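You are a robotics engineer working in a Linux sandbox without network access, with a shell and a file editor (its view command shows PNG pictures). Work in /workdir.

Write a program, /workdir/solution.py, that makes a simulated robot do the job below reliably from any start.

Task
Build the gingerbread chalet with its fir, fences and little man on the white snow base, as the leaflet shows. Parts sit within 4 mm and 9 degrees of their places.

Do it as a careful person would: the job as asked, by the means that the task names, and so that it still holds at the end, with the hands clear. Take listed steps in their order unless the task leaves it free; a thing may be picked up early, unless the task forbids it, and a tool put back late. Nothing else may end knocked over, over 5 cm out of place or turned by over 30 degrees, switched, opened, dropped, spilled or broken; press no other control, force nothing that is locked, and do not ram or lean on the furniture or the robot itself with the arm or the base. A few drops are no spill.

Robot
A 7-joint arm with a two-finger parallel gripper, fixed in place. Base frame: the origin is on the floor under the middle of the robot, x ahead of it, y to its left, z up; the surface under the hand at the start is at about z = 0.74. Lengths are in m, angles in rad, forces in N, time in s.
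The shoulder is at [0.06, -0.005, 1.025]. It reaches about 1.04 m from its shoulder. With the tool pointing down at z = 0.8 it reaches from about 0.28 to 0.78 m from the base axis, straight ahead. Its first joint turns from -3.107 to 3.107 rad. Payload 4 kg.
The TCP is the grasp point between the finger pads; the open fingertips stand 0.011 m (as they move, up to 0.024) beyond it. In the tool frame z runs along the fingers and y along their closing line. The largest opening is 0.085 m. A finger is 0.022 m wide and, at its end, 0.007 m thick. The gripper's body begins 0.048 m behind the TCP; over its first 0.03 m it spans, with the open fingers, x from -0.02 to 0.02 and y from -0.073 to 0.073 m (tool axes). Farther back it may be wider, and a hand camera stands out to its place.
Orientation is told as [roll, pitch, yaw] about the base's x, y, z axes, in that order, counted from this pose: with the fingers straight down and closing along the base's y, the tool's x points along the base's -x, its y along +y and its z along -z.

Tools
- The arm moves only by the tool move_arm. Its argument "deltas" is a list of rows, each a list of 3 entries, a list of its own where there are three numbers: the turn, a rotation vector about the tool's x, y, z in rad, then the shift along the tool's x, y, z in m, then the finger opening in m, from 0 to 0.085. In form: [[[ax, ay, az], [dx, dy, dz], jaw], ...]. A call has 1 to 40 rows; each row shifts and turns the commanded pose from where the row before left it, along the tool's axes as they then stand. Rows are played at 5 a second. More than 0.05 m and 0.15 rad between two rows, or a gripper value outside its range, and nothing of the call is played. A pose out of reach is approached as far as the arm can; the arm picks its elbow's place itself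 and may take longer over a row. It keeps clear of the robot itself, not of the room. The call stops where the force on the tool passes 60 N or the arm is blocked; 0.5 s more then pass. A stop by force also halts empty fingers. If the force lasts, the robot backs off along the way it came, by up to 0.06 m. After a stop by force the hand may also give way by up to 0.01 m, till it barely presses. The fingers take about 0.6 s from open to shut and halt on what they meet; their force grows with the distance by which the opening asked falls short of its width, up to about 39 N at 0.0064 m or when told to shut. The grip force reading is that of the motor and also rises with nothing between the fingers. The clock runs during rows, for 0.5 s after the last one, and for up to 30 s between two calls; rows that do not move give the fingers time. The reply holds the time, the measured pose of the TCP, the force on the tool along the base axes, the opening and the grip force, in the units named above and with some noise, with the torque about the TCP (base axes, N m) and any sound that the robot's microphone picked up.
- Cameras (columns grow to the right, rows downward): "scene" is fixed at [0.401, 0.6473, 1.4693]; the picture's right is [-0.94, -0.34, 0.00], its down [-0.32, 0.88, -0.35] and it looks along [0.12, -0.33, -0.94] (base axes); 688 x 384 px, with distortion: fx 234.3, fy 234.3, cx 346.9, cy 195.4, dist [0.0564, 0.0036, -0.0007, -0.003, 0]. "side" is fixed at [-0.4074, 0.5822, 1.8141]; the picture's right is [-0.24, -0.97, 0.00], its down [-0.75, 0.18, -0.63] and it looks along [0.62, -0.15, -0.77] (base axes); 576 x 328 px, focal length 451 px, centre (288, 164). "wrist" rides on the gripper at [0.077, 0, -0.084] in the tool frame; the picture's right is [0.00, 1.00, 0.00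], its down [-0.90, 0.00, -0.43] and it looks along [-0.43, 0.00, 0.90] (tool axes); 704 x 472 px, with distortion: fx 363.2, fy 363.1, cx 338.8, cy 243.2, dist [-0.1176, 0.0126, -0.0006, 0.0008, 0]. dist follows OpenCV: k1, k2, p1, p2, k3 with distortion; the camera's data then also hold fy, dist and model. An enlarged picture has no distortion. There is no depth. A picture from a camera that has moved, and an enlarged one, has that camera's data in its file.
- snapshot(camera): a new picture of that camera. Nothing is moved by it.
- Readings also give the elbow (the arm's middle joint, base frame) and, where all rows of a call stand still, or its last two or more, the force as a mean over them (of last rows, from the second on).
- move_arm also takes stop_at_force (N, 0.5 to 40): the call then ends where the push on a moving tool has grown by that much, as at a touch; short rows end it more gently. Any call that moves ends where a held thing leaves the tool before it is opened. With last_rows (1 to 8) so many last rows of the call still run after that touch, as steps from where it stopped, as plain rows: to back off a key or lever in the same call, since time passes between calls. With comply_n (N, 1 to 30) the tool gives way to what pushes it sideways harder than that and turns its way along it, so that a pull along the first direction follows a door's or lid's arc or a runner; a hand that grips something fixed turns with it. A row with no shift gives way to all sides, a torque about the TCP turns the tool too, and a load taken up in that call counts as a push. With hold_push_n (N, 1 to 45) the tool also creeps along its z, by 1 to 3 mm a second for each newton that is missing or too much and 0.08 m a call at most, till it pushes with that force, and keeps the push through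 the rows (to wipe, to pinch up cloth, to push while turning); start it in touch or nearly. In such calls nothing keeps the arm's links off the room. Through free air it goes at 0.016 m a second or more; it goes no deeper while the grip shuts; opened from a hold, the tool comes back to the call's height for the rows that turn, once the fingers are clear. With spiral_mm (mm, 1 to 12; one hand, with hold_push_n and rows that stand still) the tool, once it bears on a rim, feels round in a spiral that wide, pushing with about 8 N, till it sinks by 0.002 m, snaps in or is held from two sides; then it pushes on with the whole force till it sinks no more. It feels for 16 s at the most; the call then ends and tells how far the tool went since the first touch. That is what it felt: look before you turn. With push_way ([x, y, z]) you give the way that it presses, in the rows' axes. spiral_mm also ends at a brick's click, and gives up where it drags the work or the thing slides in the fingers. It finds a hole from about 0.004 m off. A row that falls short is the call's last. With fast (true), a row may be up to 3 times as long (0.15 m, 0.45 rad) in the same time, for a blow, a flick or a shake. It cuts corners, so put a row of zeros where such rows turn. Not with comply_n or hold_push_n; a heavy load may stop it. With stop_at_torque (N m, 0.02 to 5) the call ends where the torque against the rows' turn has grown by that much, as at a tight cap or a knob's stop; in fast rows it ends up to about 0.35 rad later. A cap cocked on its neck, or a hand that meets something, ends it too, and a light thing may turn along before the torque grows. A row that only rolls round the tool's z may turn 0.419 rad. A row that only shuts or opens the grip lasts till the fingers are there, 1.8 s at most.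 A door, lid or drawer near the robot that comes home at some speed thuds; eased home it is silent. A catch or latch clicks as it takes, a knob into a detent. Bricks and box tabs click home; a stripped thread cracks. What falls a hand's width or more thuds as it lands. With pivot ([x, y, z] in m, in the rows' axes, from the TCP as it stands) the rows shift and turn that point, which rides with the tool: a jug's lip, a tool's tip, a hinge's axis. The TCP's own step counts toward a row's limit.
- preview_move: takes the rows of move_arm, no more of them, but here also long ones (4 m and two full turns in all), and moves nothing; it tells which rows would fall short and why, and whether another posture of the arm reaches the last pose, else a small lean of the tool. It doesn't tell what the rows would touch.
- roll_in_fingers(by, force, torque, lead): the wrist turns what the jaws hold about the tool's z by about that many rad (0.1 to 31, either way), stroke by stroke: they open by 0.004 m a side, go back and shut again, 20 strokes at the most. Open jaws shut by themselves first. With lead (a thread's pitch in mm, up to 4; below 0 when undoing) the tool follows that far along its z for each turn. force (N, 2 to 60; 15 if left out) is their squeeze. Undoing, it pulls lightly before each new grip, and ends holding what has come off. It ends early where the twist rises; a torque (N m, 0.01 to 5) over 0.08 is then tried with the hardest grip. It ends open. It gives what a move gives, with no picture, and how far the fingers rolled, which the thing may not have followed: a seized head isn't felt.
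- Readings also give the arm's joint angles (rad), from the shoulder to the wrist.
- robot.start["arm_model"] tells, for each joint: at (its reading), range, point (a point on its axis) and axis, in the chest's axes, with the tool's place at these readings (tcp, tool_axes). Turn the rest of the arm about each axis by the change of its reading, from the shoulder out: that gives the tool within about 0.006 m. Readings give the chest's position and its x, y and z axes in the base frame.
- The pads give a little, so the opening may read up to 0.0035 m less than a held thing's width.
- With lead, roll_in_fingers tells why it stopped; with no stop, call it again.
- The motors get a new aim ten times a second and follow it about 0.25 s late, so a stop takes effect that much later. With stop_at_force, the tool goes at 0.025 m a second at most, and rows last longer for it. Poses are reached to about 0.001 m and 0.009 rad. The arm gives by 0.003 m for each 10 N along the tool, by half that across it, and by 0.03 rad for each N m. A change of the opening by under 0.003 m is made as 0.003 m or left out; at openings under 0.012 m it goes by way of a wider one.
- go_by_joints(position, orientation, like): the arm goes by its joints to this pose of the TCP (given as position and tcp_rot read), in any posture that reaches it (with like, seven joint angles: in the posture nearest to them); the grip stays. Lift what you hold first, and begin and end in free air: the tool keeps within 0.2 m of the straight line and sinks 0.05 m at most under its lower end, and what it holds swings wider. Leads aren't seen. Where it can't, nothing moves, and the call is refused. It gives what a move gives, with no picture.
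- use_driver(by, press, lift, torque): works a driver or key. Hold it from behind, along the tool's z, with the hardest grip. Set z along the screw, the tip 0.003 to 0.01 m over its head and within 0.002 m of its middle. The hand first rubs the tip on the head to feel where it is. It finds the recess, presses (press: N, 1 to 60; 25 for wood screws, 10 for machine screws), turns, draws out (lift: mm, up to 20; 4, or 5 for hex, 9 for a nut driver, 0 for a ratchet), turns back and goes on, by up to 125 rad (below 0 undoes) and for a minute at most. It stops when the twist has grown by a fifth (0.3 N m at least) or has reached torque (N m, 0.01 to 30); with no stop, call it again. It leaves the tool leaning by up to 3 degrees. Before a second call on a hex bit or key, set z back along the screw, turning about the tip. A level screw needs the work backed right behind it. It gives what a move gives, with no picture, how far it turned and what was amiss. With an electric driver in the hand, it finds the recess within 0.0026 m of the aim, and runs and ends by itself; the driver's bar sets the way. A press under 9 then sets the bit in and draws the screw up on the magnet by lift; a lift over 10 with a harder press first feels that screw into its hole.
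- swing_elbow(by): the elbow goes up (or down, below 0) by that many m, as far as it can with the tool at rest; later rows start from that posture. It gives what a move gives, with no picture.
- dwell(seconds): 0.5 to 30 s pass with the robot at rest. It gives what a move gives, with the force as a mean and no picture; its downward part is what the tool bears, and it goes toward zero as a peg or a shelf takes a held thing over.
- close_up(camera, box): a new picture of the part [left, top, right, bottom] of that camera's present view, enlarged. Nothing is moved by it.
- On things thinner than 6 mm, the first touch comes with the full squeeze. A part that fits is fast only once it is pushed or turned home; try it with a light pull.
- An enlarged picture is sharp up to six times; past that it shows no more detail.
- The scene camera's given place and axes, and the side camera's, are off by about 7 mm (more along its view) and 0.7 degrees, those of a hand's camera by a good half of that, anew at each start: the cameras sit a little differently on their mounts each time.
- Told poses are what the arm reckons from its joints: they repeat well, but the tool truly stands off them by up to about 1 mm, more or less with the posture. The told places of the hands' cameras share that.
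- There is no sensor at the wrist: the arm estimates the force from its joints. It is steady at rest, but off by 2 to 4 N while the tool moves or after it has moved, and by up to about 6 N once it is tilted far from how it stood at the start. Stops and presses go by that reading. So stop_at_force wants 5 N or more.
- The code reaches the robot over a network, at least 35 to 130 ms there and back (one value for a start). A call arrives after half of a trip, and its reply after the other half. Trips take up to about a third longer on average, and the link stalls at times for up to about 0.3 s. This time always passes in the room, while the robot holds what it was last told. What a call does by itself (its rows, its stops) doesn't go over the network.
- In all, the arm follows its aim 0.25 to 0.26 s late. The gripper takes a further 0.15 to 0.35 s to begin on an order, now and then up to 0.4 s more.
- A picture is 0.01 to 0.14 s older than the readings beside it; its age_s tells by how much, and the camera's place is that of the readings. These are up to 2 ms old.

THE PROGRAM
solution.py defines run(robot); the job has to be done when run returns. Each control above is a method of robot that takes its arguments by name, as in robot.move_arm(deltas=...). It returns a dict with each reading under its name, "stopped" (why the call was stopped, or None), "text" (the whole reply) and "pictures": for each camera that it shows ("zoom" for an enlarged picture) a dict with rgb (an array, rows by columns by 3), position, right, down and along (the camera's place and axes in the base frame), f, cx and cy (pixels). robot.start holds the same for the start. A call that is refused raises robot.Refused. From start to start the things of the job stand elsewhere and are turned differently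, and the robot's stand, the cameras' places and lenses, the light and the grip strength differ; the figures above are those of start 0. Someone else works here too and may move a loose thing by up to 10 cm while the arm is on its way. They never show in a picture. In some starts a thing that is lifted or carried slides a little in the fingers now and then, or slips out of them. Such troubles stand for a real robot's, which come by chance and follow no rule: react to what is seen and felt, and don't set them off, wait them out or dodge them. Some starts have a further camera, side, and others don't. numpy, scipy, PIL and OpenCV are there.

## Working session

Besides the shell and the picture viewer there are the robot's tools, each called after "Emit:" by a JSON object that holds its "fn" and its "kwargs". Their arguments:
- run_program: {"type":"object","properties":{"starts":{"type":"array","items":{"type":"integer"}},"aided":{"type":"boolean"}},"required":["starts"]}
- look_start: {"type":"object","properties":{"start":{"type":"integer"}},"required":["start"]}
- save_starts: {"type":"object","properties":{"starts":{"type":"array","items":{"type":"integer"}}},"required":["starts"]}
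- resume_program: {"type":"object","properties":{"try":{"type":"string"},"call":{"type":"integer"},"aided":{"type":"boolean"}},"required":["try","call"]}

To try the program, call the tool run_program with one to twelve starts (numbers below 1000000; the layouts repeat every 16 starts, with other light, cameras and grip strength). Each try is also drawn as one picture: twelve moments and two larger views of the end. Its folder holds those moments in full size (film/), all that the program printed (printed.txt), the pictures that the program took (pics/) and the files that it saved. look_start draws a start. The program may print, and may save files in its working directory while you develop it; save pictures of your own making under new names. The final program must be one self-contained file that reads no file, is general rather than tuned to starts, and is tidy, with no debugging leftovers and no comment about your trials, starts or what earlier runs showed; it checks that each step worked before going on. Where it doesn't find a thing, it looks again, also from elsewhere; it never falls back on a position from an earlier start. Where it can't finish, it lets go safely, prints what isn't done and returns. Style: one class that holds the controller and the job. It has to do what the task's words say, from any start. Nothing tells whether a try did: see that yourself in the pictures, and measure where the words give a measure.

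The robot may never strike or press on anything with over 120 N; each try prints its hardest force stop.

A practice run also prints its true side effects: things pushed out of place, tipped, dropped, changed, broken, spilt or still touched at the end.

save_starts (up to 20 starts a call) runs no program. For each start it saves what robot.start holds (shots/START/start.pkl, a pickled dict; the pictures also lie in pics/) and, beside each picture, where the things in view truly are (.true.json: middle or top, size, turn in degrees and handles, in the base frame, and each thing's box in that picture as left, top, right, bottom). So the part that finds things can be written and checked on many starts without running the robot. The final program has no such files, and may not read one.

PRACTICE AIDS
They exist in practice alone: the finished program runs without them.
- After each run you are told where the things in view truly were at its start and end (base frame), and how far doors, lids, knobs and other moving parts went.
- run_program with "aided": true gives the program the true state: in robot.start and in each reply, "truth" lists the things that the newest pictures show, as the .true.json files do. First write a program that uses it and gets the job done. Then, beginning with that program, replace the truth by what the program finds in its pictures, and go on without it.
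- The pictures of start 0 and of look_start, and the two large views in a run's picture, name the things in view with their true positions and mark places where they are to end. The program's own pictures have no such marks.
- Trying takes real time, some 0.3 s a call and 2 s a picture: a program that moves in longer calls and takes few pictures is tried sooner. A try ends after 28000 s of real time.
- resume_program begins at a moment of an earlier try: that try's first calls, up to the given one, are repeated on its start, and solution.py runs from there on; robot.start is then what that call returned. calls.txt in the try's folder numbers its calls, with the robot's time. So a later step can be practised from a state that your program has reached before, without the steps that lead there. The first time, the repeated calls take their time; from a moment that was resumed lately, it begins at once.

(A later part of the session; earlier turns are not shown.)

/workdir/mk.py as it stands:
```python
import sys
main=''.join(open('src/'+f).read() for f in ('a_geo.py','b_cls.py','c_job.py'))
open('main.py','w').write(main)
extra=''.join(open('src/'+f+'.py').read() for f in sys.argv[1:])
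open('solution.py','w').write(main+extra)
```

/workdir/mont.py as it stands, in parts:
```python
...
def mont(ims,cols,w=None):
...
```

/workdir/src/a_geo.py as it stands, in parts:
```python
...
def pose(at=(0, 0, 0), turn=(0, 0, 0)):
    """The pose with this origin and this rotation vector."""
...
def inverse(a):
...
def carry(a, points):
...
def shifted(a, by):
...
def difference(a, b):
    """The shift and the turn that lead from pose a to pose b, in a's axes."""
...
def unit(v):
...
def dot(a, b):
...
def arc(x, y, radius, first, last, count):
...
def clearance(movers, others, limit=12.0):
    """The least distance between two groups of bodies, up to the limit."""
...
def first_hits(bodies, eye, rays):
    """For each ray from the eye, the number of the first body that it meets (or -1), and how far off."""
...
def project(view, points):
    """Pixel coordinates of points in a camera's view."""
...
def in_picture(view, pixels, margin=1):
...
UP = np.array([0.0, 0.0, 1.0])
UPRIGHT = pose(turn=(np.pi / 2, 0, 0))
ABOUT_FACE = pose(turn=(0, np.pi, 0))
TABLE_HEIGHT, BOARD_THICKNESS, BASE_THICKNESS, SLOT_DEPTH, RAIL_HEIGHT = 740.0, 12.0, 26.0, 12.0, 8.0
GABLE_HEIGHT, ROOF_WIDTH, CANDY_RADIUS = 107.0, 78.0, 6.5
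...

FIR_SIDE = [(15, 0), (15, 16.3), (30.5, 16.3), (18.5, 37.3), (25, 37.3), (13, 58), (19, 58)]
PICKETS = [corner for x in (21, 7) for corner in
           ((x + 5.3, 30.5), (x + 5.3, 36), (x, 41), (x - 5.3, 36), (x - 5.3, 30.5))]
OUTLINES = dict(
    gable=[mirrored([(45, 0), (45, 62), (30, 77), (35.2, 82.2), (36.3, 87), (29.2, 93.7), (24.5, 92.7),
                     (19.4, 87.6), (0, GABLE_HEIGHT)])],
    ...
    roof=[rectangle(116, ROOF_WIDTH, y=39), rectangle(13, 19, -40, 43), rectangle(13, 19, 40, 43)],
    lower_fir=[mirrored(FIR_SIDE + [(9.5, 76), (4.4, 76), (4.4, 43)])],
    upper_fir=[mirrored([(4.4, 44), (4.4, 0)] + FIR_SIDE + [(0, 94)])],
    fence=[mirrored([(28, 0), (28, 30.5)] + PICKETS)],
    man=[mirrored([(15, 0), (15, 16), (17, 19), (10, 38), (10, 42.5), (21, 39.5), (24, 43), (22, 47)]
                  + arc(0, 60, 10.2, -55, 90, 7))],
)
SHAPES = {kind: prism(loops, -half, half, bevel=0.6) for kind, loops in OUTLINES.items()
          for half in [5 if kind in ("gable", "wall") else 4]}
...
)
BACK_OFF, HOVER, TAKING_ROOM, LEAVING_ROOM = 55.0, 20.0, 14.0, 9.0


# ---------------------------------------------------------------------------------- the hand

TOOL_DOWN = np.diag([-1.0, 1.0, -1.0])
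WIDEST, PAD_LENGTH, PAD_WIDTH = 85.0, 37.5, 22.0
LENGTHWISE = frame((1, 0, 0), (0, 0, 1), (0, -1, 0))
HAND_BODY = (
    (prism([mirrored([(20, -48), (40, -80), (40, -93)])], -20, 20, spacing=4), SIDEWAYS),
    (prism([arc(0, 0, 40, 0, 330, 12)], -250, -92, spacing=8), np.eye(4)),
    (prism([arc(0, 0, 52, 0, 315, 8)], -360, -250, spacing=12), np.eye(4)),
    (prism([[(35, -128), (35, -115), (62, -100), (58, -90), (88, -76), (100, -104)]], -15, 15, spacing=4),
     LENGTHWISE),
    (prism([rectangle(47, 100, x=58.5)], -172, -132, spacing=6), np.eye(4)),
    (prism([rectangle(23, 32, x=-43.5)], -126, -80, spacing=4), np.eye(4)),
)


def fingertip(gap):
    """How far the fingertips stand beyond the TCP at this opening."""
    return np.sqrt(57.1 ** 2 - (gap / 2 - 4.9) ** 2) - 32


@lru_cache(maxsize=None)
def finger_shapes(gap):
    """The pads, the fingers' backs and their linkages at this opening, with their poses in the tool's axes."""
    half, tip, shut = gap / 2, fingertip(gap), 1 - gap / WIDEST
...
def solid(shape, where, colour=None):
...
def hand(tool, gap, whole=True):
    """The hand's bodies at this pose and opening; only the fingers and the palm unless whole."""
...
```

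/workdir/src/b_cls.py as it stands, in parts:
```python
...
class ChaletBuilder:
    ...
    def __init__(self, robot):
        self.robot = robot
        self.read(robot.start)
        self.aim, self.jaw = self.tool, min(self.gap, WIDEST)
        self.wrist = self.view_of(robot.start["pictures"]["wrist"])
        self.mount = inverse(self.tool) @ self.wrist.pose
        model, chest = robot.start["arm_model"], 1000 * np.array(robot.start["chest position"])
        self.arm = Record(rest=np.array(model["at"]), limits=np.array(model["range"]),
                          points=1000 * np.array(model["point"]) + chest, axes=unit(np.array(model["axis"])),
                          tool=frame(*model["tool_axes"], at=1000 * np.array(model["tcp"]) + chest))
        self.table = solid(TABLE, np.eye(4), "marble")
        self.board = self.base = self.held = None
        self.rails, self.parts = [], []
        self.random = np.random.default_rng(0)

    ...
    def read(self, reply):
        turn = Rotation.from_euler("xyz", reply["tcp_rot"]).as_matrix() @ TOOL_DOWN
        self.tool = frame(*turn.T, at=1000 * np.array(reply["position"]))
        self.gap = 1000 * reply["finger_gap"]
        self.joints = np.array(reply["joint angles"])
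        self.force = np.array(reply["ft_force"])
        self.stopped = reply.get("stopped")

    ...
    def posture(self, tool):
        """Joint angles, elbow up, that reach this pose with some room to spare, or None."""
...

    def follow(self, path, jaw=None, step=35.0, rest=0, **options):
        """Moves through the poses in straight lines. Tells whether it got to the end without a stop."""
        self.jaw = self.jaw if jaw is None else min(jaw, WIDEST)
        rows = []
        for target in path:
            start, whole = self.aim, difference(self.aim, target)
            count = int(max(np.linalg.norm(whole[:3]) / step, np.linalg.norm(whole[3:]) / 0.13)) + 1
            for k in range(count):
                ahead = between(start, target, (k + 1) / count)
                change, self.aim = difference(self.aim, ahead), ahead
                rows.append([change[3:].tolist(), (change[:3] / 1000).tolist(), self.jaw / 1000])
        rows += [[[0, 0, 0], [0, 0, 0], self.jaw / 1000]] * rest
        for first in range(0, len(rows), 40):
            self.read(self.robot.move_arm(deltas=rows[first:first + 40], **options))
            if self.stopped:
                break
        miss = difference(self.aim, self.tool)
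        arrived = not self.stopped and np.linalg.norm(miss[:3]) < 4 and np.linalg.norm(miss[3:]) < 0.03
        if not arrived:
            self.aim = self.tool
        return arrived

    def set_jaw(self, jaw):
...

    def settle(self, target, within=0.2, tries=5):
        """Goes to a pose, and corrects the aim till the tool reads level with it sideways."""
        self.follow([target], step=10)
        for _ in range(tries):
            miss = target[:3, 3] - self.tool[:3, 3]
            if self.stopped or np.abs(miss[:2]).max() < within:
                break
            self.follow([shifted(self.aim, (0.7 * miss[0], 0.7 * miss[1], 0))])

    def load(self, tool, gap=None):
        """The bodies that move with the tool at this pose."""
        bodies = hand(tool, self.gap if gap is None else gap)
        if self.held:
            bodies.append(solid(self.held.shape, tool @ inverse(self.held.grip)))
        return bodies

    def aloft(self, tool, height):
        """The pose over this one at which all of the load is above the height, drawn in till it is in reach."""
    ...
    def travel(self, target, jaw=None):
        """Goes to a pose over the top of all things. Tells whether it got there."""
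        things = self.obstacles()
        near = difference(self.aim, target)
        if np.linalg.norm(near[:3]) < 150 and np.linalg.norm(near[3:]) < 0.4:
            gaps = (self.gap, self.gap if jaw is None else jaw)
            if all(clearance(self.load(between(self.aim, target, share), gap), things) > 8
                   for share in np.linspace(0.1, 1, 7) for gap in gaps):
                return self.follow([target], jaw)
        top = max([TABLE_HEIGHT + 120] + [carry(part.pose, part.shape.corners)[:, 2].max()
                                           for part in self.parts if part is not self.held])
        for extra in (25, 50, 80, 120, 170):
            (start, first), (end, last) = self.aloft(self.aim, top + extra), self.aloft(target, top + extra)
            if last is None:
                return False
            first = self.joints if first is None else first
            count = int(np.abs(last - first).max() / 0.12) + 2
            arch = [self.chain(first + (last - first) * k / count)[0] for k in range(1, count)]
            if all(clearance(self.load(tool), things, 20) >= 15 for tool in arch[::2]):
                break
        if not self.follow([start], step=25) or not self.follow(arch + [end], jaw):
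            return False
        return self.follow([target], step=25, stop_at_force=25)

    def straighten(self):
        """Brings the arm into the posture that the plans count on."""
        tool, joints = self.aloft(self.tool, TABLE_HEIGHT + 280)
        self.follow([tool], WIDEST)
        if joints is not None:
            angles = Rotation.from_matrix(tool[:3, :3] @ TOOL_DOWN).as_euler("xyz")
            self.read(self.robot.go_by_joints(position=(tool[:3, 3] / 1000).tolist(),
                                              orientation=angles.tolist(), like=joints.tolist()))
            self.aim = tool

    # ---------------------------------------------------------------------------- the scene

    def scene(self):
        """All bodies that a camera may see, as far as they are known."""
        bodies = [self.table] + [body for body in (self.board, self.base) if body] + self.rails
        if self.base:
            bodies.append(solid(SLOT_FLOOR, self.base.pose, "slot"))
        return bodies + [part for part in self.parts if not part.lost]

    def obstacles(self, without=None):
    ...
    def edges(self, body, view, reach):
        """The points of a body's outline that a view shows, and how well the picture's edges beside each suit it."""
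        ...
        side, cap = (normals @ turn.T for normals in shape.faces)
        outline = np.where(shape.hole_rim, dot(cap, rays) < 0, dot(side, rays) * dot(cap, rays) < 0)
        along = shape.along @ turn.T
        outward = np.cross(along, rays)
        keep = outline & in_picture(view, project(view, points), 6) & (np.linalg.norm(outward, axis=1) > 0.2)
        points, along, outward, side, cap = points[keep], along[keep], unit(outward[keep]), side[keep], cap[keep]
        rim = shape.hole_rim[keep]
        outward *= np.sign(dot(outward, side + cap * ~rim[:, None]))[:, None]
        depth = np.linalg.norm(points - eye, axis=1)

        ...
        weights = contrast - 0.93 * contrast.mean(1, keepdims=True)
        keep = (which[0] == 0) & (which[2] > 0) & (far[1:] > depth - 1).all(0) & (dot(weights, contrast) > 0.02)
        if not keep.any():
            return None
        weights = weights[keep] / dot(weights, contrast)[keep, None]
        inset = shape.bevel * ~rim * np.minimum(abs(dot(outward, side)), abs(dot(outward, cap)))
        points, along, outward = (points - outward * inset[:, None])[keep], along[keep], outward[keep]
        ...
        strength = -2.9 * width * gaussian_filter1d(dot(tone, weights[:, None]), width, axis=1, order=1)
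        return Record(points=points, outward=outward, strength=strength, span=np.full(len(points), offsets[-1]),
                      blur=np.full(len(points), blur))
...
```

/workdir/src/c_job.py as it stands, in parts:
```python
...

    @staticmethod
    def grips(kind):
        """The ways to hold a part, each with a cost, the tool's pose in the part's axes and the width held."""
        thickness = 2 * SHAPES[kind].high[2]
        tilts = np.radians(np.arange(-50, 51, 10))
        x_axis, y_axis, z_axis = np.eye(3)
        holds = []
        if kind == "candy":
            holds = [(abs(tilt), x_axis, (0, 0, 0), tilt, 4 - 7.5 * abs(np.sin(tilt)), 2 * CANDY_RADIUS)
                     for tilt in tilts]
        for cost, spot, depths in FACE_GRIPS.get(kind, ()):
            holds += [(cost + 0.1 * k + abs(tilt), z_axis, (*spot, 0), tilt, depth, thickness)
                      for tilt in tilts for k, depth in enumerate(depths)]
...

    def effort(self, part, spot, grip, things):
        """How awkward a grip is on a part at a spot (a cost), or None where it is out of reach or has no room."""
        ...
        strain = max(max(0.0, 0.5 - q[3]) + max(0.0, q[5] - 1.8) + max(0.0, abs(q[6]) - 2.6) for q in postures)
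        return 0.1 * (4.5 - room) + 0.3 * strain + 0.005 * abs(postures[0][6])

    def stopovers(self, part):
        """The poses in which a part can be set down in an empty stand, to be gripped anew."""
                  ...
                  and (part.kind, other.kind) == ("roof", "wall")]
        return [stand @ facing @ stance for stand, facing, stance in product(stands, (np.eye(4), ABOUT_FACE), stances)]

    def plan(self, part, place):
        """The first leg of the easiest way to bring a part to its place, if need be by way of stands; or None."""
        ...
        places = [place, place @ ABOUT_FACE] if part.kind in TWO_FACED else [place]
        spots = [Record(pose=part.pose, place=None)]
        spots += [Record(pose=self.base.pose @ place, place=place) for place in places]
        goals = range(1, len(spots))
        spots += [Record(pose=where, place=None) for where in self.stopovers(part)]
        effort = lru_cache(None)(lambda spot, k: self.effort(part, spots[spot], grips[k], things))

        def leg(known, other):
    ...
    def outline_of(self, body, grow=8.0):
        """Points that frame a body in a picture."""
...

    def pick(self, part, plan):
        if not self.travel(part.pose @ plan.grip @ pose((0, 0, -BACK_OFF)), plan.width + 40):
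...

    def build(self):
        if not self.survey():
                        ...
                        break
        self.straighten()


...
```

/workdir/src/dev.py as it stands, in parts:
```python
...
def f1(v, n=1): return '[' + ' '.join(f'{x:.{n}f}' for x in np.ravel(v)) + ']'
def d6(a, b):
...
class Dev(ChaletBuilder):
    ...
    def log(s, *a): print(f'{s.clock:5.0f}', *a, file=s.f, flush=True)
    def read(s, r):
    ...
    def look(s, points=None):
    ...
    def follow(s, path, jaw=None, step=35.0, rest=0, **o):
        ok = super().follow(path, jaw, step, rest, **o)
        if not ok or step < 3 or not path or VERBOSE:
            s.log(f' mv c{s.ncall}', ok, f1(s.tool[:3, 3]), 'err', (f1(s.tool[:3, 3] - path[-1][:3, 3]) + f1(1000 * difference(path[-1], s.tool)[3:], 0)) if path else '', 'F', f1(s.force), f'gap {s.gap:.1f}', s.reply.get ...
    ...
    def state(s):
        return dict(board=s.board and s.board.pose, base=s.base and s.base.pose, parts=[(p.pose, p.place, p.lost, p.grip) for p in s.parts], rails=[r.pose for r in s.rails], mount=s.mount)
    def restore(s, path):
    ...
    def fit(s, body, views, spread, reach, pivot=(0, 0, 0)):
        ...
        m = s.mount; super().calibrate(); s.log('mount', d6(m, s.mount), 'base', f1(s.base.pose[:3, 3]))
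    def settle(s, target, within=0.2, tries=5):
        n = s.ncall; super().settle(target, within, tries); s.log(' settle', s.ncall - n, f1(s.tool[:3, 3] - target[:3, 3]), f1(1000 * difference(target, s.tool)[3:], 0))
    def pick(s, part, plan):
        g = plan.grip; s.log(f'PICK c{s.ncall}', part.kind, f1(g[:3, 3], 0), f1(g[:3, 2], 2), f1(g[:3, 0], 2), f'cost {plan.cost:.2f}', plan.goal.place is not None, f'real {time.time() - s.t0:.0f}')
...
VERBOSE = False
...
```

```bash
cd /workdir; python3 - <<'E'
s=open('src/a_geo.py').read()
def rep(a,b,cnt=1):
    global s
    assert a in s, a
    s=s.replace(a,b) if cnt==0 else s.replace(a,b,cnt)
rep("FIR_SIDE = [(15, 0), (15, 16.3), (30.5, 16.3), (18.5, 37.3), (25, 37.3), (13, 58), (19, 58)]","FIR_SIDE = [(15, 0), (15, 16), (30.6, 16), (19, 37), (25.5, 37), (14.1, 58), (19.6, 58)]")
rep("((x + 5.3, 30.5), (x + 5.3, 36), (x, 41), (x - 5.3, 36), (x - 5.3, 30.5))]","((x + 5.4, 30.3), (x + 5.4, 35.8), (x, 41.3), (x - 5.4, 35.8), (x - 5.4, 30.3))]")
rep("(35.2, 82.2), (36.3, 87), (29.2, 93.7), (24.5, 92.7),","(35.3, 82), (36.8, 87), (29.3, 94), (24.6, 92.6),")
rep("[(9.5, 76), (4.4, 76), (4.4, 43)]","[(10.2, 76), (4.4, 76), (4.4, 43)]")
rep("(28, 30.5)] + PICKETS","(28, 30.3)] + PICKETS")
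rep("(10, 38), (10, 42.5), (21, 39.5), (24, 43), (22, 47)]\n                  + arc(0, 60, 10.2, -55, 90, 7)","(9.6, 37.7), (10.3, 42.2), (21, 39.3), (24, 42.4), (23, 47)]\n                  + arc(0, 60.5, 10.3, -56, 90, 7)")
rep("bevel=0.6) for kind","bevel=0.85) for kind")
rep("BACK_OFF, HOVER, TAKING_ROOM, LEAVING_ROOM = 55.0, 20.0, 14.0, 9.0\n",'''BACK_OFF, HOVER, TAKING_ROOM, LEAVING_ROOM = 55.0, 20.0, 14.0, 9.0


def gate(height, corner=(0, 0, 0), tilt=0.0, lean=0.0, wall=1, faces=(1, -1), beside=0.0):
    """A tight spot on a part's way down, met at this height over its seat, and passed with one corner ahead.

    The part is tilted in its plane and leant out of it, so that the corner dips in with room to spare; it is then
    drawn against the walls and set upright. The end wall lies outward of the corner (wall 1) or inward (-1).
    The part may lean towards the given faces, and is kept beside its line by the given distance.
    """
    return Record(height=height, corner=np.array(corner, float), tilt=tilt, lean=lean, wall=wall, faces=faces,
                  beside=beside)


GATES = dict(
    gable=[gate(SLOT_DEPTH, (45, 0, 5), 0.04, 0.26)],
    wall=[gate(68, beside=3), gate(SLOT_DEPTH, (0, 0, 5), lean=0.26)],
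    door=[gate(SLOT_DEPTH, (14, 0, 4), 0.12, 0.3, faces=(1,))],
    roof=[gate(9)],
    candy=[],
    lower_fir=[gate(SLOT_DEPTH, (15, 0, 4), 0.11, 0.3)],
    upper_fir=[gate(76, (4.4, 0, 0), 0.28, wall=-1, beside=3), gate(32, (0, 44, 4), lean=0.28),
               gate(SLOT_DEPTH, (15, 0, 0), 0.06)],
    fence=[gate(SLOT_DEPTH, (28, 0, 4), 0.06, 0.3)],
    man=[gate(SLOT_DEPTH, (15, 0, 4), 0.11, 0.3)],
)
''')
open('src/a_geo.py','w').write(s)

s=open('src/b_cls.py').read()
rep("""        self.gap = 1000 * reply["finger_gap"]
""","""        self.gap, self.squeeze = 1000 * reply["finger_gap"], reply["finger_force"]
""")
rep("""        self.board = self.base = self.held = None
""","""        self.board = self.base = self.held = None
        self.adrift = True
""")
rep('''    def follow(self, path, jaw=None, step=35.0, rest=0, **options):
        """Moves through the poses in straight lines. Tells whether it got to the end without a stop."""
        self.jaw = self.jaw if jaw is None else min(jaw, WIDEST)
        rows = []
        for target in path:
            start, whole = self.aim, difference(self.aim, target)
            count = int(max(np.linalg.norm(whole[:3]) / step, np.linalg.norm(whole[3:]) / 0.13)) + 1
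''','''    def follow(self, path, jaw=None, step=35.0, rest=0, **options):
        """Moves through the poses in straight lines. Tells whether it got to the end without a stop."""
        self.jaw = self.jaw if jaw is None else min(jaw, WIDEST)
        rows = []
        for target in path:
            start, whole = self.aim, difference(self.aim, target)
            count = int(max(np.linalg.norm(whole[:3]) / step, np.linalg.norm(whole[3:]) / 0.13)) + 1
''')
rep("""        if not arrived:
            self.aim = self.tool
        return arrived
""","""        if not arrived:
            self.aim, self.adrift = self.tool, True
        return arrived
""")
a=s.index("    def settle(self"); b=s.index("    def load(self")
s=s[:a]+'''    def settle(self, target, within):
        """Goes to a pose, and corrects the aim where the tool reads farther off than allowed."""
        arrived = self.follow([target], step=8)
        for _ in range(4):
            miss = target[:3, 3] - self.tool[:3, 3]
            if not arrived or np.abs(miss).max() <= within:
                break
            arrived = self.follow([shifted(self.aim, 0.8 * miss)])
        return arrived

'''+s[b:]
rep('''        if not self.follow([start], step=25) or not self.follow(arch + [end], jaw):
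            return False
''','''        if not self.follow([start], step=25):
            return False
        if self.adrift:
            self.straighten(start, first)
        if not self.follow(arch + [end], jaw):
            return False
''')
rep("""        if np.linalg.norm(near[:3]) < 150 and np.linalg.norm(near[3:]) < 0.4:""","""        if np.linalg.norm(near[:3]) < 150 and np.linalg.norm(near[3:]) < 0.4 and not self.adrift:""")
a=s.index("    def straighten(self"); b=s.index("    # ---------------------------------------------------------------------------- the scene")
s=s[:a]+'''    def straighten(self, tool, joints):
        """Takes up the posture that the plans count on; the aim is then known exactly again."""
        angles = Rotation.from_matrix(tool[:3, :3] @ TOOL_DOWN).as_euler("xyz")
        try:
            self.read(self.robot.go_by_joints(position=(tool[:3, 3] / 1000).tolist(), orientation=angles.tolist(),
                                              like=joints.tolist()))
        except self.robot.Refused:
            return
        self.aim, self.adrift = (self.tool, True) if self.stopped else (tool, False)

    def withdraw(self):
        """Takes the open hand well above everything."""
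        self.follow([self.aloft(self.aim, TABLE_HEIGHT + 280)[0]], step=25)
        self.set_jaw(WIDEST)

'''+s[b:]
rep("""        self.straighten()
        for _, where in""","""        self.withdraw()
        for _, where in""")
# creases for held parts
rep('''        outline = np.where(shape.hole_rim, dot(cap, rays) < 0, dot(side, rays) * dot(cap, rays) < 0)
''','''        outline = np.where(shape.hole_rim, dot(cap, rays) < 0, dot(side, rays) * dot(cap, rays) < 0)
        crease = (body is self.held) & (shape.along[:, 2] > 0.9) & (np.minimum(dot(side, rays), dot(cap, rays)) < 0)
''')
rep('''        keep = outline & in_picture(view, project(view, points), 6) & (np.linalg.norm(outward, axis=1) > 0.2)
''','''        keep = (outline | crease) & in_picture(view, project(view, points), 6) & (np.linalg.norm(outward, axis=1) > 0.2)
''')
rep('''        rim = shape.hole_rim[keep]
        outward *= np.sign(dot(outward, side + cap * ~rim[:, None]))[:, None]
''','''        rim, crease = shape.hole_rim[keep], crease[keep]
        outward[dot(outward, side + cap * ~rim[:, None]) < 0] *= -1
''')
rep('''        keep = (which[0] == 0) & (which[2] > 0) & (far[1:] > depth - 1).all(0) & (dot(weights, contrast) > 0.02)
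        if not keep.any():
            return None
        weights = weights[keep] / dot(weights, contrast)[keep, None]
''','''        crease &= (which[2] == 0) & (far[1] > depth - 1)
        keep = (which[2] > 0) & (far[1:] > depth - 1).all(0) & (dot(weights, contrast) > 0.02)
        keep = (which[0] == 0) & (keep | crease)
        if not keep.any():
            return None
        weights = np.where(crease[:, None], 1.3, weights / np.maximum(dot(weights, contrast), 0.02)[:, None])[keep]
''')
rep('''        return Record(points=points, outward=outward, strength=strength,''','''        strength[crease[keep]] = abs(strength[crease[keep]])
        return Record(points=points, outward=outward, strength=strength,''')
open('src/b_cls.py','w').write(s)

s=open('src/c_job.py').read()
rep("""            holds = [(abs(tilt), x_axis, (0, 0, 0), tilt, 4 - 7.5 * abs(np.sin(tilt)), 2 * CANDY_RADIUS)
                     for tilt in tilts]""","""            holds = [(abs(tilt) + 0.1 * k, x_axis, (0, 0, 0), tilt, depth - 7.5 * abs(np.sin(tilt)), 2 * CANDY_RADIUS)
                     for tilt in tilts for k, depth in enumerate((3.5, 2.2))]""")
a=s.index("    @staticmethod\n    def way_in"); b=s.index("    def effort(")
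s=s[:a]+'''    @staticmethod
    def gates(part, spot):
        """The tight spots on a part's way down to a spot."""
        if spot.place is not None or part.kind == "candy":
            return GATES[part.kind]
        return [gate(RAIL_HEIGHT, (0, 0, part.shape.high[2]), lean=0.26)]

    def way_in(self, part, spot):
        """The direction from which a part comes to a spot, and the distance from which it must keep to it."""
        return (spot.pose @ inverse(spot.stance))[:3, 1], max([0.0] + [each.height for each in self.gates(part, spot)])

'''+s[b:]
rep('''        return [stand @ facing @ stance for stand, facing, stance in product(stands, (np.eye(4), ABOUT_FACE), stances)]
''','''        return [Record(pose=stand @ facing @ stance, stance=stance, place=None)
                for stand, facing, stance in product(stands, (np.eye(4), ABOUT_FACE), stances)]
''')
rep('''        spots = [Record(pose=part.pose, place=None)]
        spots += [Record(pose=self.base.pose @ place, place=place) for place in places]
        goals = range(1, len(spots))
        spots += [Record(pose=where, place=None) for where in self.stopovers(part)]
''','''        stance = inverse(UPRIGHT) if part.kind == "roof" else np.eye(4)
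        spots = [Record(pose=part.pose, stance=inverse(UPRIGHT) @ part.pose, place=None)]
        spots += [Record(pose=self.base.pose @ place, stance=stance, place=place) for place in places]
        goals = range(1, len(spots))
        spots += self.stopovers(part)
''')
a=s.index("    def pick(self"); b=s.index("    def build(self")
s=s[:a]+'''    def grasp(self, part, width):
        """Shuts the fingers on a part, again and again, till they hold it lightly. Tells whether they do.

        The parts break or dent under a full grip, and the force that one closing gives scatters.
        """
        for attempt in range(16):
            short = 0.75 if part.kind.endswith("fir") else min(0.8 + 0.04 * attempt, 0.9 if width < 9 else 1.1)
            self.set_jaw(width - short)
            if self.squeeze >= min(3.2, 4.4 - 0.2 * attempt):
                return abs(self.gap - width) < 2
            self.set_jaw(width + 5)
        return False

    def freedoms(self, part, sliding):
        """How far off a held part may be along and about its axes, if it may have slid this far between the pads."""
        closing = np.argmax(abs(part.grip[:3, 1]))
        spread = np.r_[[sliding] * 3, [0.006] * 3]
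        spread[[closing, closing + 3]] = 0.4, sliding / 50
        return spread

    def watch(self, part, points=None):
        """Looks how the held part sits in the fingers. Gives the view and the share of its outline that is seen."""
        part.pose = self.tool @ inverse(part.grip)
        outline = self.outline_of(part, 5)
        view = self.look(outline if points is None else np.vstack([outline, points]))
        self.fit(part, [view], self.freedoms(part, 0.2), 2.5, part.grip[:3, 3])
        support = self.fit(part, [view], self.freedoms(part, 1.5), 5, part.grip[:3, 3])
        part.grip = inverse(part.pose) @ self.tool
        return view, support

    def pick(self, part, plan):
        if not self.travel(part.pose @ plan.grip @ pose((0, 0, -BACK_OFF)), plan.width + TAKING_ROOM):
            return False
        view = self.look(self.outline_of(part))
        spread = (2, 0.3, 2, 0.02, 0.02, 0) if part.kind != "candy" else (2, 0.5, 2, 0, 0.02, 0)
        support = self.fit(part, [view], spread, 7)
        take = part.pose @ plan.grip
        self.follow([take @ pose((0, 0, -BACK_OFF))])
        if not self.follow([take], step=10, stop_at_force=12) or not self.grasp(part, plan.width):
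            return False
        self.held, part.grip = part, inverse(part.pose) @ self.tool
        self.watch(part)
        self.follow([shifted(self.aim, 25 * UP)], step=6)
        self.watch(part)
        return True

    def seat_of(self, goal):
        """The axes of a goal's seat as it stands now: y along the way out of it."""
        return (goal.pose if goal.place is None else self.base.pose @ goal.place) @ inverse(goal.stance)

    def holding(self, part, goal, where):
        """The tool's pose that has the held part at this pose in the axes of its seat."""
        return self.seat_of(goal) @ where @ goal.stance @ part.grip

    def study(self, part, goal, reach):
        """Looks at the held part and the base in one picture, so that their errors cancel."""
        view, support = self.watch(part, self.outline_of(solid(part.shape, self.seat_of(goal) @ goal.stance), 25))
        if goal.place is not None:
            self.fit(self.base, [view], (1.5, 1.5, 0.3, 0.001, 0.001, 0.01), reach)
        return support

    def threading(self, part, goal, tight, aside):
        """The tool's poses that take the held part through a tight spot, leaning as far as there is room."""
        things = self.obstacles(part)
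        end = np.sign((goal.stance @ part.grip @ self.mount)[0, 3])
        for share, face in product((1.0, 0.7, 0.4, 0.0), tight.faces):
            corner = tight.corner * (end, 1, face)
            towards = np.array([end * tight.wall * (tight.tilt > 0), 0, face * (share * tight.lean > 0)])

            def dipped(depth, along, across, tilt, lean):
                at = corner + aside + (0, tight.height - depth, tight.beside) + towards * (along, 0, across)
                turn = pose(turn=(face * lean * share * tight.lean, 0, 0)) @ pose(turn=(0, 0, -end * tilt * tight.tilt))
                return self.holding(part, goal, pose(at) @ turn @ pose(-corner))

            lowest = dipped(2, 0, 0, 1, 1)
            if self.posture(lowest) is not None and clearance(hand(lowest, self.gap), things) > 2.5:
                break
        stages = [(-3, 0, 0, 0, 0), (-3, -1, -1, 1, 1), (1.4, -1, -1, 1, 1)]
        if tight.tilt:
            stages += [(1.4, 0.8, -1, 1, 1), (1.6, 0.6, -1, 0, 1)]
        if share * tight.lean:
            stages += [(1.6, 0.3, 0.5, 0, 1), (3.0, 0.2, 0.4, 0, 0)]
        stages = np.array(stages + [(3.5, 0, 0, 0, 0)])
        legs = []
        for before, after in zip(stages, stages[1:]):
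            count = int(abs(after - before) @ (0.4, 0, 0, 20 * tight.tilt, 20 * tight.lean)) + 1
            legs.append([dipped(*stage) for stage in np.linspace(before, after, count + 1)[1:]])
        return dipped(*stages[0]), legs

    def thread(self, part, goal, tight):
        """Takes the held part through a tight spot; where it is pushed back in the fingers, it tries anew."""
        for attempt in range(7):
            aside = self.random.normal(size=3) * (1, 0, 1) * min(0.2 * attempt, 0.6)
            start, legs = self.threading(part, goal, tight, aside)
            if not self.follow([start] + legs[0], step=8) or not self.settle(legs[0][-1], 0.5):
                return False
            correction = self.aim[:3, 3] - legs[0][-1][:3, 3]
            path = [shifted(tool, correction) for leg in legs[1:] for tool in leg + leg[-1:]]
            if not self.follow(path):
                return False
            grip = part.grip
            self.watch(part)
            rise = (goal.stance @ inverse(inverse(grip) @ part.grip @ inverse(grip) @ grip) @ inverse(grip) @ grip)[1, 3]
            rise = (goal.stance @ grip @ inverse(part.grip) @ inverse(goal.stance))[1, 3]
            if rise < 1.2:
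                return True
            if not self.follow([shifted(self.aim, 6 * self.seat_of(goal)[:3, 1])], step=3):
                return False
            self.study(part, goal, 2)
        return False

    def put(self, part, plan):
        goal = plan.goal
        entry = self.way_in(part, goal)[1]
        if not self.travel(self.holding(part, goal, pose((0, entry + HOVER, 0)))):
            return False
        self.study(part, goal, 6)
        self.follow([self.holding(part, goal, pose((0, entry + 5, 0)))], step=8)
        self.study(part, goal, 2)
        for tight in self.gates(part, goal):
            self.thread(part, goal, tight)
        self.follow([self.holding(part, goal, pose((0, 0.5, 0)))], step=3)
        self.set_jaw(plan.width + LEAVING_ROOM)
        part.pose, part.place, self.held = self.seat_of(goal) @ goal.stance, goal.place, None
        self.follow([self.aim @ pose((0, 0, -BACK_OFF))], step=12)
        view = self.look(self.outline_of(part))
        self.fit(part, [view], (1, 2, 1, 0.02, 0.01, 0.02), 6)
        return True

'''+s[b:]
rep("""            rise = (goal.stance @ inverse(inverse(grip) @ part.grip @ inverse(grip) @ grip) @ inverse(grip) @ grip)[1, 3]
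""","")
rep("        self.straighten()\n","        self.withdraw()\n")
open('src/c_job.py','w').write(s)

s=open('src/dev.py').read()
a=s.index("    def settle(s"); b=s.index("    def pick(s")
s=s[:a]+'''    def settle(s, target, within):
        n = s.ncall; r = super().settle(target, within); s.log(' settle', s.ncall - n, f1(s.tool[:3, 3] - target[:3, 3]), f1(1000 * difference(target, s.tool)[3:], 0), 'F', f1(s.force)); return r
    def grasp(s, part, width):
        s.gr = []; r = super().grasp(part, width); s.log(' grasp', r, *s.gr); return r
    def set_jaw(s, jaw):
        super().set_jaw(jaw); s.gr = getattr(s, 'gr', []) + [f'{s.gap:.1f}/{s.squeeze:.1f}'] * (s.gap - jaw > -.01 and s.squeeze > .3)
    def thread(s, part, goal, tight):
        s.log(f' THREAD c{s.ncall}', tight.height); r = super().thread(part, goal, tight); s.log(' THREAD ->', r); return r
    def watch(s, part, points=None):
        g = part.grip; r = super().watch(part, points); s.log(f' watch {r[1]:.2f}', d6(np.eye(4), g @ inverse(part.grip)), 'F', f1(s.force), f'{s.gap:.1f}/{s.squeeze:.1f}'); return r
'''+s[b:]
rep("if not ok or step < 3 or not path or VERBOSE:","if not ok or VERBOSE:")
rep("mount=s.mount)","mount=s.mount, held=([k for k, p in enumerate(s.parts) if p is s.held] + [None])[0])")
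open('src/dev.py','w').write(s)
E
cat > src/exp1.py <<'E'

def run(robot):
    c = Dev(robot); c.restore('/workdir/runs/010_start0/F009.pk'); c.survey = lambda: True
    try: c.build()
    except KeyboardInterrupt: pass
    except Exception: c.log(traceback.format_exc()); print(traceback.format_exc()[-600:])
    c.log('END', f'real {time.time() - c.t0:.0f}')
E
python3 mk.py dev exp1; python3 -c "import solution"; python3 tplan.py 0 | tail -20
```

```text
0 ga0 ga0 wa0 wa0 doE-10 roC0 roR35 caE0 lo0 up0 feE0 feE0 ma0 10
```

```bash
cd /workdir; python3 - <<'E'
s=open('src/a_geo.py').read()
def rep(a,b,cnt=1):
    global s
    assert a in s, a
    s=s.replace(a,b,cnt)
rep("wall=[gate(68, beside=3), gate(","wall=[gate(88), gate(72), gate(")
open('src/a_geo.py','w').write(s)
s=open('src/c_job.py').read()
rep('''        return 0.1 * (4.5 - room) + 0.3 * strain + 0.005 * abs(postures[0][6])
''','''        eye = (lifted[-1] @ self.mount)[:3, 3]
        sight = carry(spot.pose, part.shape.points[::20]) + way * (entry + 2) - eye
        hidden = (first_hits(things, eye, unit(sight))[1] < np.linalg.norm(sight, axis=1) - 3).mean()
        return 0.1 * (4.5 - room) + 0.3 * strain + 0.005 * abs(postures[0][6]) + 2 * hidden
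''')
open('src/c_job.py','w').write(s)
E
python3 mk.py dev exp1; python3 tplan.py 0 2| tail -20
```

```text
0 ga0 ga0 wa0 wa0 doE-20 roC0 roR35 caE0 lo0 up0 feE0 feE0 ma0 12
2 ga0 ga0 wa0 wa0 doE20 roC20[-161  -15   58]>rW50u roR35 caE0 lo0 up0 feE0 feE0 ma0 20
```

Emit:
{"fn": "resume_program", "kwargs": {"try": "010_start0", "call": 38}}

```text
start 0: the program ran to its end; ended at 119 s after 44 calls; force stops 0; side effects: none; picture: runs/018_start0/film.png
truly, at the start (base frame, m): snow base middle [0.442, 0.343, 0.765], turned -45.0 degrees; gingerbread gable middle [0.322, 0.506, 0.805], turned -45.0 degrees; gingerbread wall middle [0.244, 0.428, 0.781], turned -45.0 degrees; gingerbread roof middle [0.223, 0.576, 0.791], turned -45.0 degrees; white chocolate fence middle [0.619, 0.095, 0.772], turned -45.0 degrees; gingerbread gable middle [0.361, 0.544, 0.805], turned -45.0 degrees; gingerbread wall middle [0.283, 0.467, 0.781], turned -45.0 degrees; gingerbread roof middle [0.265, 0.619, 0.791], turned -45.0 degrees; white chocolate fence middle [0.658, 0.134, 0.772], turned -45.0 degrees; candy stick middle [0.173, 0.527, 0.766], turned -116.0 degrees; chocolate door middle [0.697, 0.173, 0.779], turned -45.0 degrees; fir half with a split top middle [0.594, 0.233, 0.79], turned -45.0 degrees; fir half with a split foot middle [0.633, 0.272, 0.799], turned -45.0 degrees; gingerbread man middle [0.534, 0.173, 0.787], turned -45.0 degrees; chalet board middle [0.435, 0.336, 0.752], turned -45.0 degrees
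truly, at the end (base frame, m): snow base middle [0.442, 0.343, 0.765], turned -45.0 degrees; gingerbread gable middle [0.47, 0.415, 0.825], turned -45.0 degrees; gingerbread wall middle [0.244, 0.428, 0.781], turned -45.0 degrees; gingerbread roof middle [0.223, 0.576, 0.791], turned -45.0 degrees; white chocolate fence middle [0.619, 0.095, 0.772], turned -45.0 degrees; gingerbread gable middle [0.361, 0.544, 0.806], turned -45.0 degrees; gingerbread wall middle [0.283, 0.467, 0.781], turned -45.0 degrees; gingerbread roof middle [0.265, 0.619, 0.791], turned -45.0 degrees; white chocolate fence middle [0.658, 0.134, 0.772], turned -45.0 degrees; candy stick middle [0.173, 0.527, 0.766], turned -120.0 degrees; chocolate door middle [0.697, 0.173, 0.779], turned -45.0 degrees; fir half with a split top middle [0.594, 0.233, 0.79], turned -45.0 degrees; fir half with a split foot middle [0.633, 0.272, 0.799], turned -45.0 degrees; gingerbread man middle [0.534, 0.173, 0.787], turned -45.0 degrees; chalet board middle [0.435, 0.336, 0.752], turned -45.0 degrees; chalet leaflet middle [0.624, 0.587, 0.873], turned -51.0 degrees
resumed keys ['0.81 times; it has an f, cx and cy of its own', 'arm_model', 'chest axes', 'chest position', 'clock', 'elbow', 'finger_force', 'finger_gap', 'ft_force', 'joint angles', 'pictures', 'position', 'stopped', 'tcp_rot', 'text', 'wrist_torque']

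    s.gr = []; r = super().grasp(part, width); s.log(' grasp', r, *s.gr); return r
                   ~~~~~~~~~~~~~^^^^^^^^^^^^^
  File "solution.py", line 907, in grasp
    self.set_jaw(width + 5)
    ~~~~~~~~~~~~^^^^^^^^^^^
  File "solution.py", line 1111, in set_jaw
    super().set_jaw(jaw); s.gr = getattr(s, 'gr', []) + [f'{s.gap:.1f}/{s.squeeze:.1f}'] * (s.gap - jaw > -.01 and s.squeeze > .3)
                                                        ~~~~~~~~~~~~~~~~~~~~~~~~~~~~~~~~~^~~~~~~~~~~~~~~~~~~~~~~~~~~~~~~~~~~~~~~~~
TypeError: can't multiply sequence by non-int of type 'numpy.bool'
```

```bash
cd /workdir; sed -i 's/ \* (s.gap - jaw > -.01 and s.squeeze > .3)/ * int(s.squeeze > .3)/' src/dev.py; python3 mk.py dev exp1; cut -c1-200 runs/018_start0/log.txt | head -40; python3 mont.py v/g1.png 4 480 runs/018_start0/F0{03,05,07,10,11,13,14,15}.jpg
```

```text
   60 PICK c0 gable [0 87 0] [0.00 -1.00 0.00] [-1.00 0.00 0.00] cost 0.01 True real 1
   68 fit1 L[1] gable 0.94/107 [1.26 -0.09 0.60][-4 1 0]
   73  grasp True 9.7/4.0
   73 fit2 L[2] gable* 0.59/141 [0.11 0.06 0.51][-3 -2 0]
   73 fit3 L[2] gable* 0.69/117 [1.93 0.18 -0.05][1 -3 34]
   73  watch 0.69 [2.04 0.24 0.46][-2 -5 34] F [1.2 0.2 -0.6] 9.7/4.0
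   75 fit4 L[3] gable* 0.72/120 [0.19 -0.03 -0.14][-0 -4 2]
   75 fit5 L[3] gable* 0.73/113 [1.96 -0.87 -0.09][1 0 17]
   75  watch 0.73 [2.15 -0.90 -0.22][1 -4 18] F [-0.1 -0.8 -2.0] 9.7/3.9
   75 PUT c11 gable
   83 fit6 L[4] gable* 0.59/113 [0.16 -0.05 0.09][-1 0 1]
   83 fit7 L[4] gable* 0.75/121 [1.72 0.32 -0.20][2 1 1]
   83  watch 0.75 [1.88 0.27 -0.11][1 2 2] F [1.3 0.4 -2.1] 9.7/4.3
   83 fit8 L[4] base 0.94/584 [-0.22 0.18 -0.36][-0 0 0]
   84 fit9 L[5] gable* 0.60/121 [-0.04 0.02 -0.13][2 0 -1]
   84 fit10 L[5] gable* 0.74/124 [-1.95 -0.87 0.20][-2 1 -14]
   84  watch 0.74 [-2.00 -0.85 0.06][0 1 -15] F [0.3 0.7 -0.8] 9.7/3.7
   84 fit11 L[5] base 0.92/531 [0.19 0.16 -0.32][-0 -0 -1]
   84  THREAD c17 12.0
   88  settle 1 [-0.1 0.5 -0.4] [-1 -1 1] F [1.1 0.5 -1.5]
   92 fit12 L[6] gable* 0.69/117 [0.02 -0.06 0.02][-2 4 1]
   92 fit13 L[6] gable* 0.74/125 [-2.62 1.28 0.27][-2 2 -22]
   92  watch 0.74 [-2.60 1.21 0.30][-4 6 -20] F [1.4 -0.3 -1.3] 9.7/3.7
   93 fit14 L[7] gable* 0.62/130 [-0.08 -0.01 0.08][-1 -0 -1]
   93 fit15 L[7] gable* 0.83/140 [0.54 -0.99 -0.01][-1 -1 -8]
   93  watch 0.83 [0.46 -1.00 0.07][-2 -2 -9] F [0.1 0.4 -2.8] 9.7/4.3
   93 fit16 L[7] base 0.91/534 [0.18 -0.19 0.08][-0 0 -1]
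  100  settle 5 [-0.3 0.5 0.3] [4 1 -4] F [1.3 0.7 -3.1]
  104 fit17 L[8] gable* 0.86/135 [-0.04 0.01 0.04][-1 -1 -0]
  104 fit18 L[8] gable* 0.87/136 [-0.22 0.10 0.06][-1 -0 -1]
  104  watch 0.87 [-0.27 0.11 0.10][-2 -2 -2] F [0.2 0.3 -0.9] 9.7/4.1
  104  THREAD -> True
  108 fit19 L[9] gable 0.87/120 [0.18 2.13 -0.42][6 2 -23]
  108 PUT -> True
  108 PICK c35 gable [0 87 0] [0.00 -1.00 0.00] [-1.00 0.00 0.00] cost 0.01 True real 58
  113 fit20 L[10] gable 0.94/105 [1.21 -0.11 0.54][-3 1 0]
  119 Traceback (most recent call last):
  File "solution.py", line 1133, in run
    try: c.build()
         ~~~~~~~^^
```

View /workdir/v/g1.png

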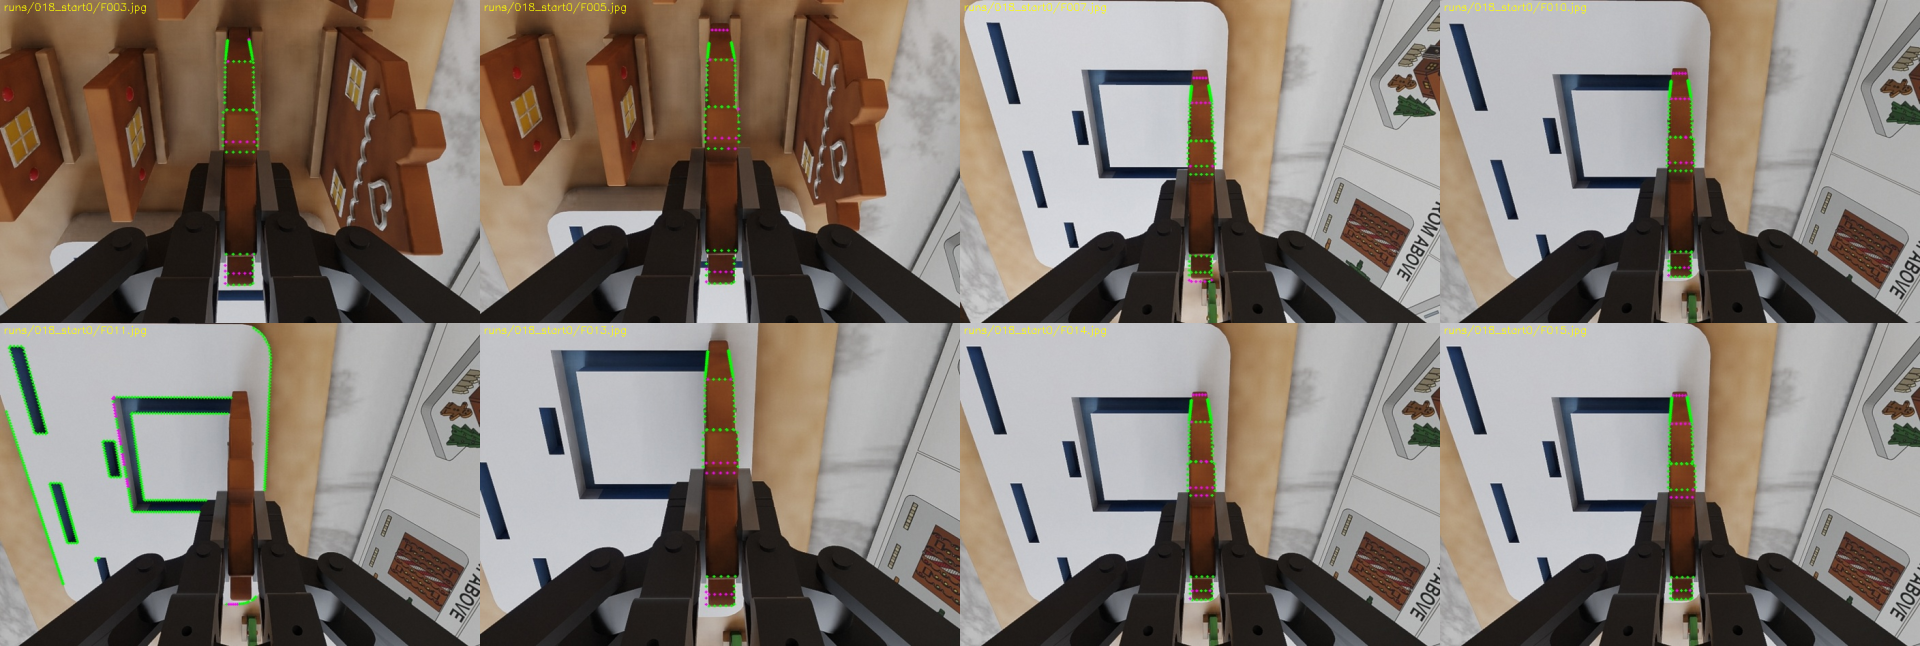

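```bash
cd /workdir; python3 - <<'E'
s=open('src/b_cls.py').read()
def rep(a,b,cnt=1):
    global s
    assert a in s, a
    s=s.replace(a,b,cnt)
rep('''        crease = (body is self.held) & (shape.along[:, 2] > 0.9) & (np.minimum(dot(side, rays), dot(cap, rays)) < 0)
''','')
rep("keep = (outline | crease) & in_picture","keep = outline & in_picture")
rep("rim, crease = shape.hole_rim[keep], crease[keep]","rim = shape.hole_rim[keep]")
rep('''        crease &= (which[2] == 0) & (far[1] > depth - 1)
        keep = (which[2] > 0) & (far[1:] > depth - 1).all(0) & (dot(weights, contrast) > 0.02)
        keep = (which[0] == 0) & (keep | crease)
''','''        keep = (which[0] == 0) & (which[2] > 0) & (far[1:] > depth - 1).all(0) & (dot(weights, contrast) > 0.02)
''')
rep('''        weights = np.where(crease[:, None], 1.3, weights / np.maximum(dot(weights, contrast), 0.02)[:, None])[keep]
''','''        weights = weights[keep] / dot(weights, contrast)[keep, None]
''')
rep('''        strength[crease[keep]] = abs(strength[crease[keep]])
''','')
open('src/b_cls.py','w').write(s)
E
python3 mk.py dev exp1; cat >> off.py <<'E'
def overlay(c,body,view,k=1.0):
    im=cv2.resize(np.ascontiguousarray(view.rgb[:,:,::-1]),None,fx=k,fy=k,interpolation=cv2.INTER_CUBIC); e=c.edges(body,view,1.2)
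    if e:
        ok=(e.strength[:,abs(np.linspace(-1,1,121)*e.span[0])<max(.3,e.blur[0])].max(1)>.25)
        for (u,v),g in zip((project(view,e.points)+.5)*k-.5,ok): cv2.circle(im,(int(u*16),int(v*16)),20,(0,255,0) if g else (255,0,255),-1,cv2.LINE_AA,4)
    return im
E
cat > t4.py <<'E'
from off import *
c,b,vs,d=load('018_start0',2); grip=b.grip; ims=[]
for n in (2,4,6,9,12,14,17):
    c,b,vs,d=load('018_start0',n); v=vs[0]; b.grip=grip; b.pose=p=v.tool@inverse(grip)
    c.fit(b,[v],c.freedoms(b,.05),2.5,grip[:3,3]); a=d6(p,b.pose)
    s=c.fit(b,[v],c.freedoms(b,1.5),5,grip[:3,3]); print(n,a,d6(p,b.pose),round(s,2),'corner',f1(carry(inverse(p)@b.pose,(-45,0,0))-(-45,0,0),2))
    im=overlay(c,b,v,1.8); u=int(project(v,carry(b.pose,(0,50,0)))[0]*1.8); ims.append(im[:,u-130:u+130])
cv2.imwrite('v/g1.png',mont(ims,7))
E
python3 t4.py
```

```text
2 [0.02 0.01 0.49][-3 -2 0] [0.10 -0.20 0.67][-6 -5 -9] 0.77 corner [0.10 0.22 0.42]
4 [0.06 0.00 -0.06][2 -1 0] [1.94 -1.27 -0.14][2 -2 -3] 0.91 corner [1.94 -1.15 -0.23]
6 [0.03 0.00 0.28][-1 2 0] [3.30 -1.72 -0.04][0 -0 17] 0.93 corner [3.31 -2.46 -0.05]
9 [0.04 0.00 0.29][-0 -1 0] [0.71 -0.91 0.29][-1 -4 -13] 0.88 corner [0.72 -0.31 0.13]
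12 [0.03 0.00 0.45][-3 2 0] [1.69 -0.70 0.40][-4 0 10] 0.94 corner [1.70 -1.14 0.41]
14 [0.01 0.00 0.54][-4 1 0] [1.73 -0.93 0.53][-5 -1 7] 0.92 corner [1.73 -1.26 0.48]
17 [0.03 0.00 0.54][-5 0 0] [1.45 -0.81 0.57][-6 -2 5] 0.92 corner [1.45 -1.04 0.47]
```

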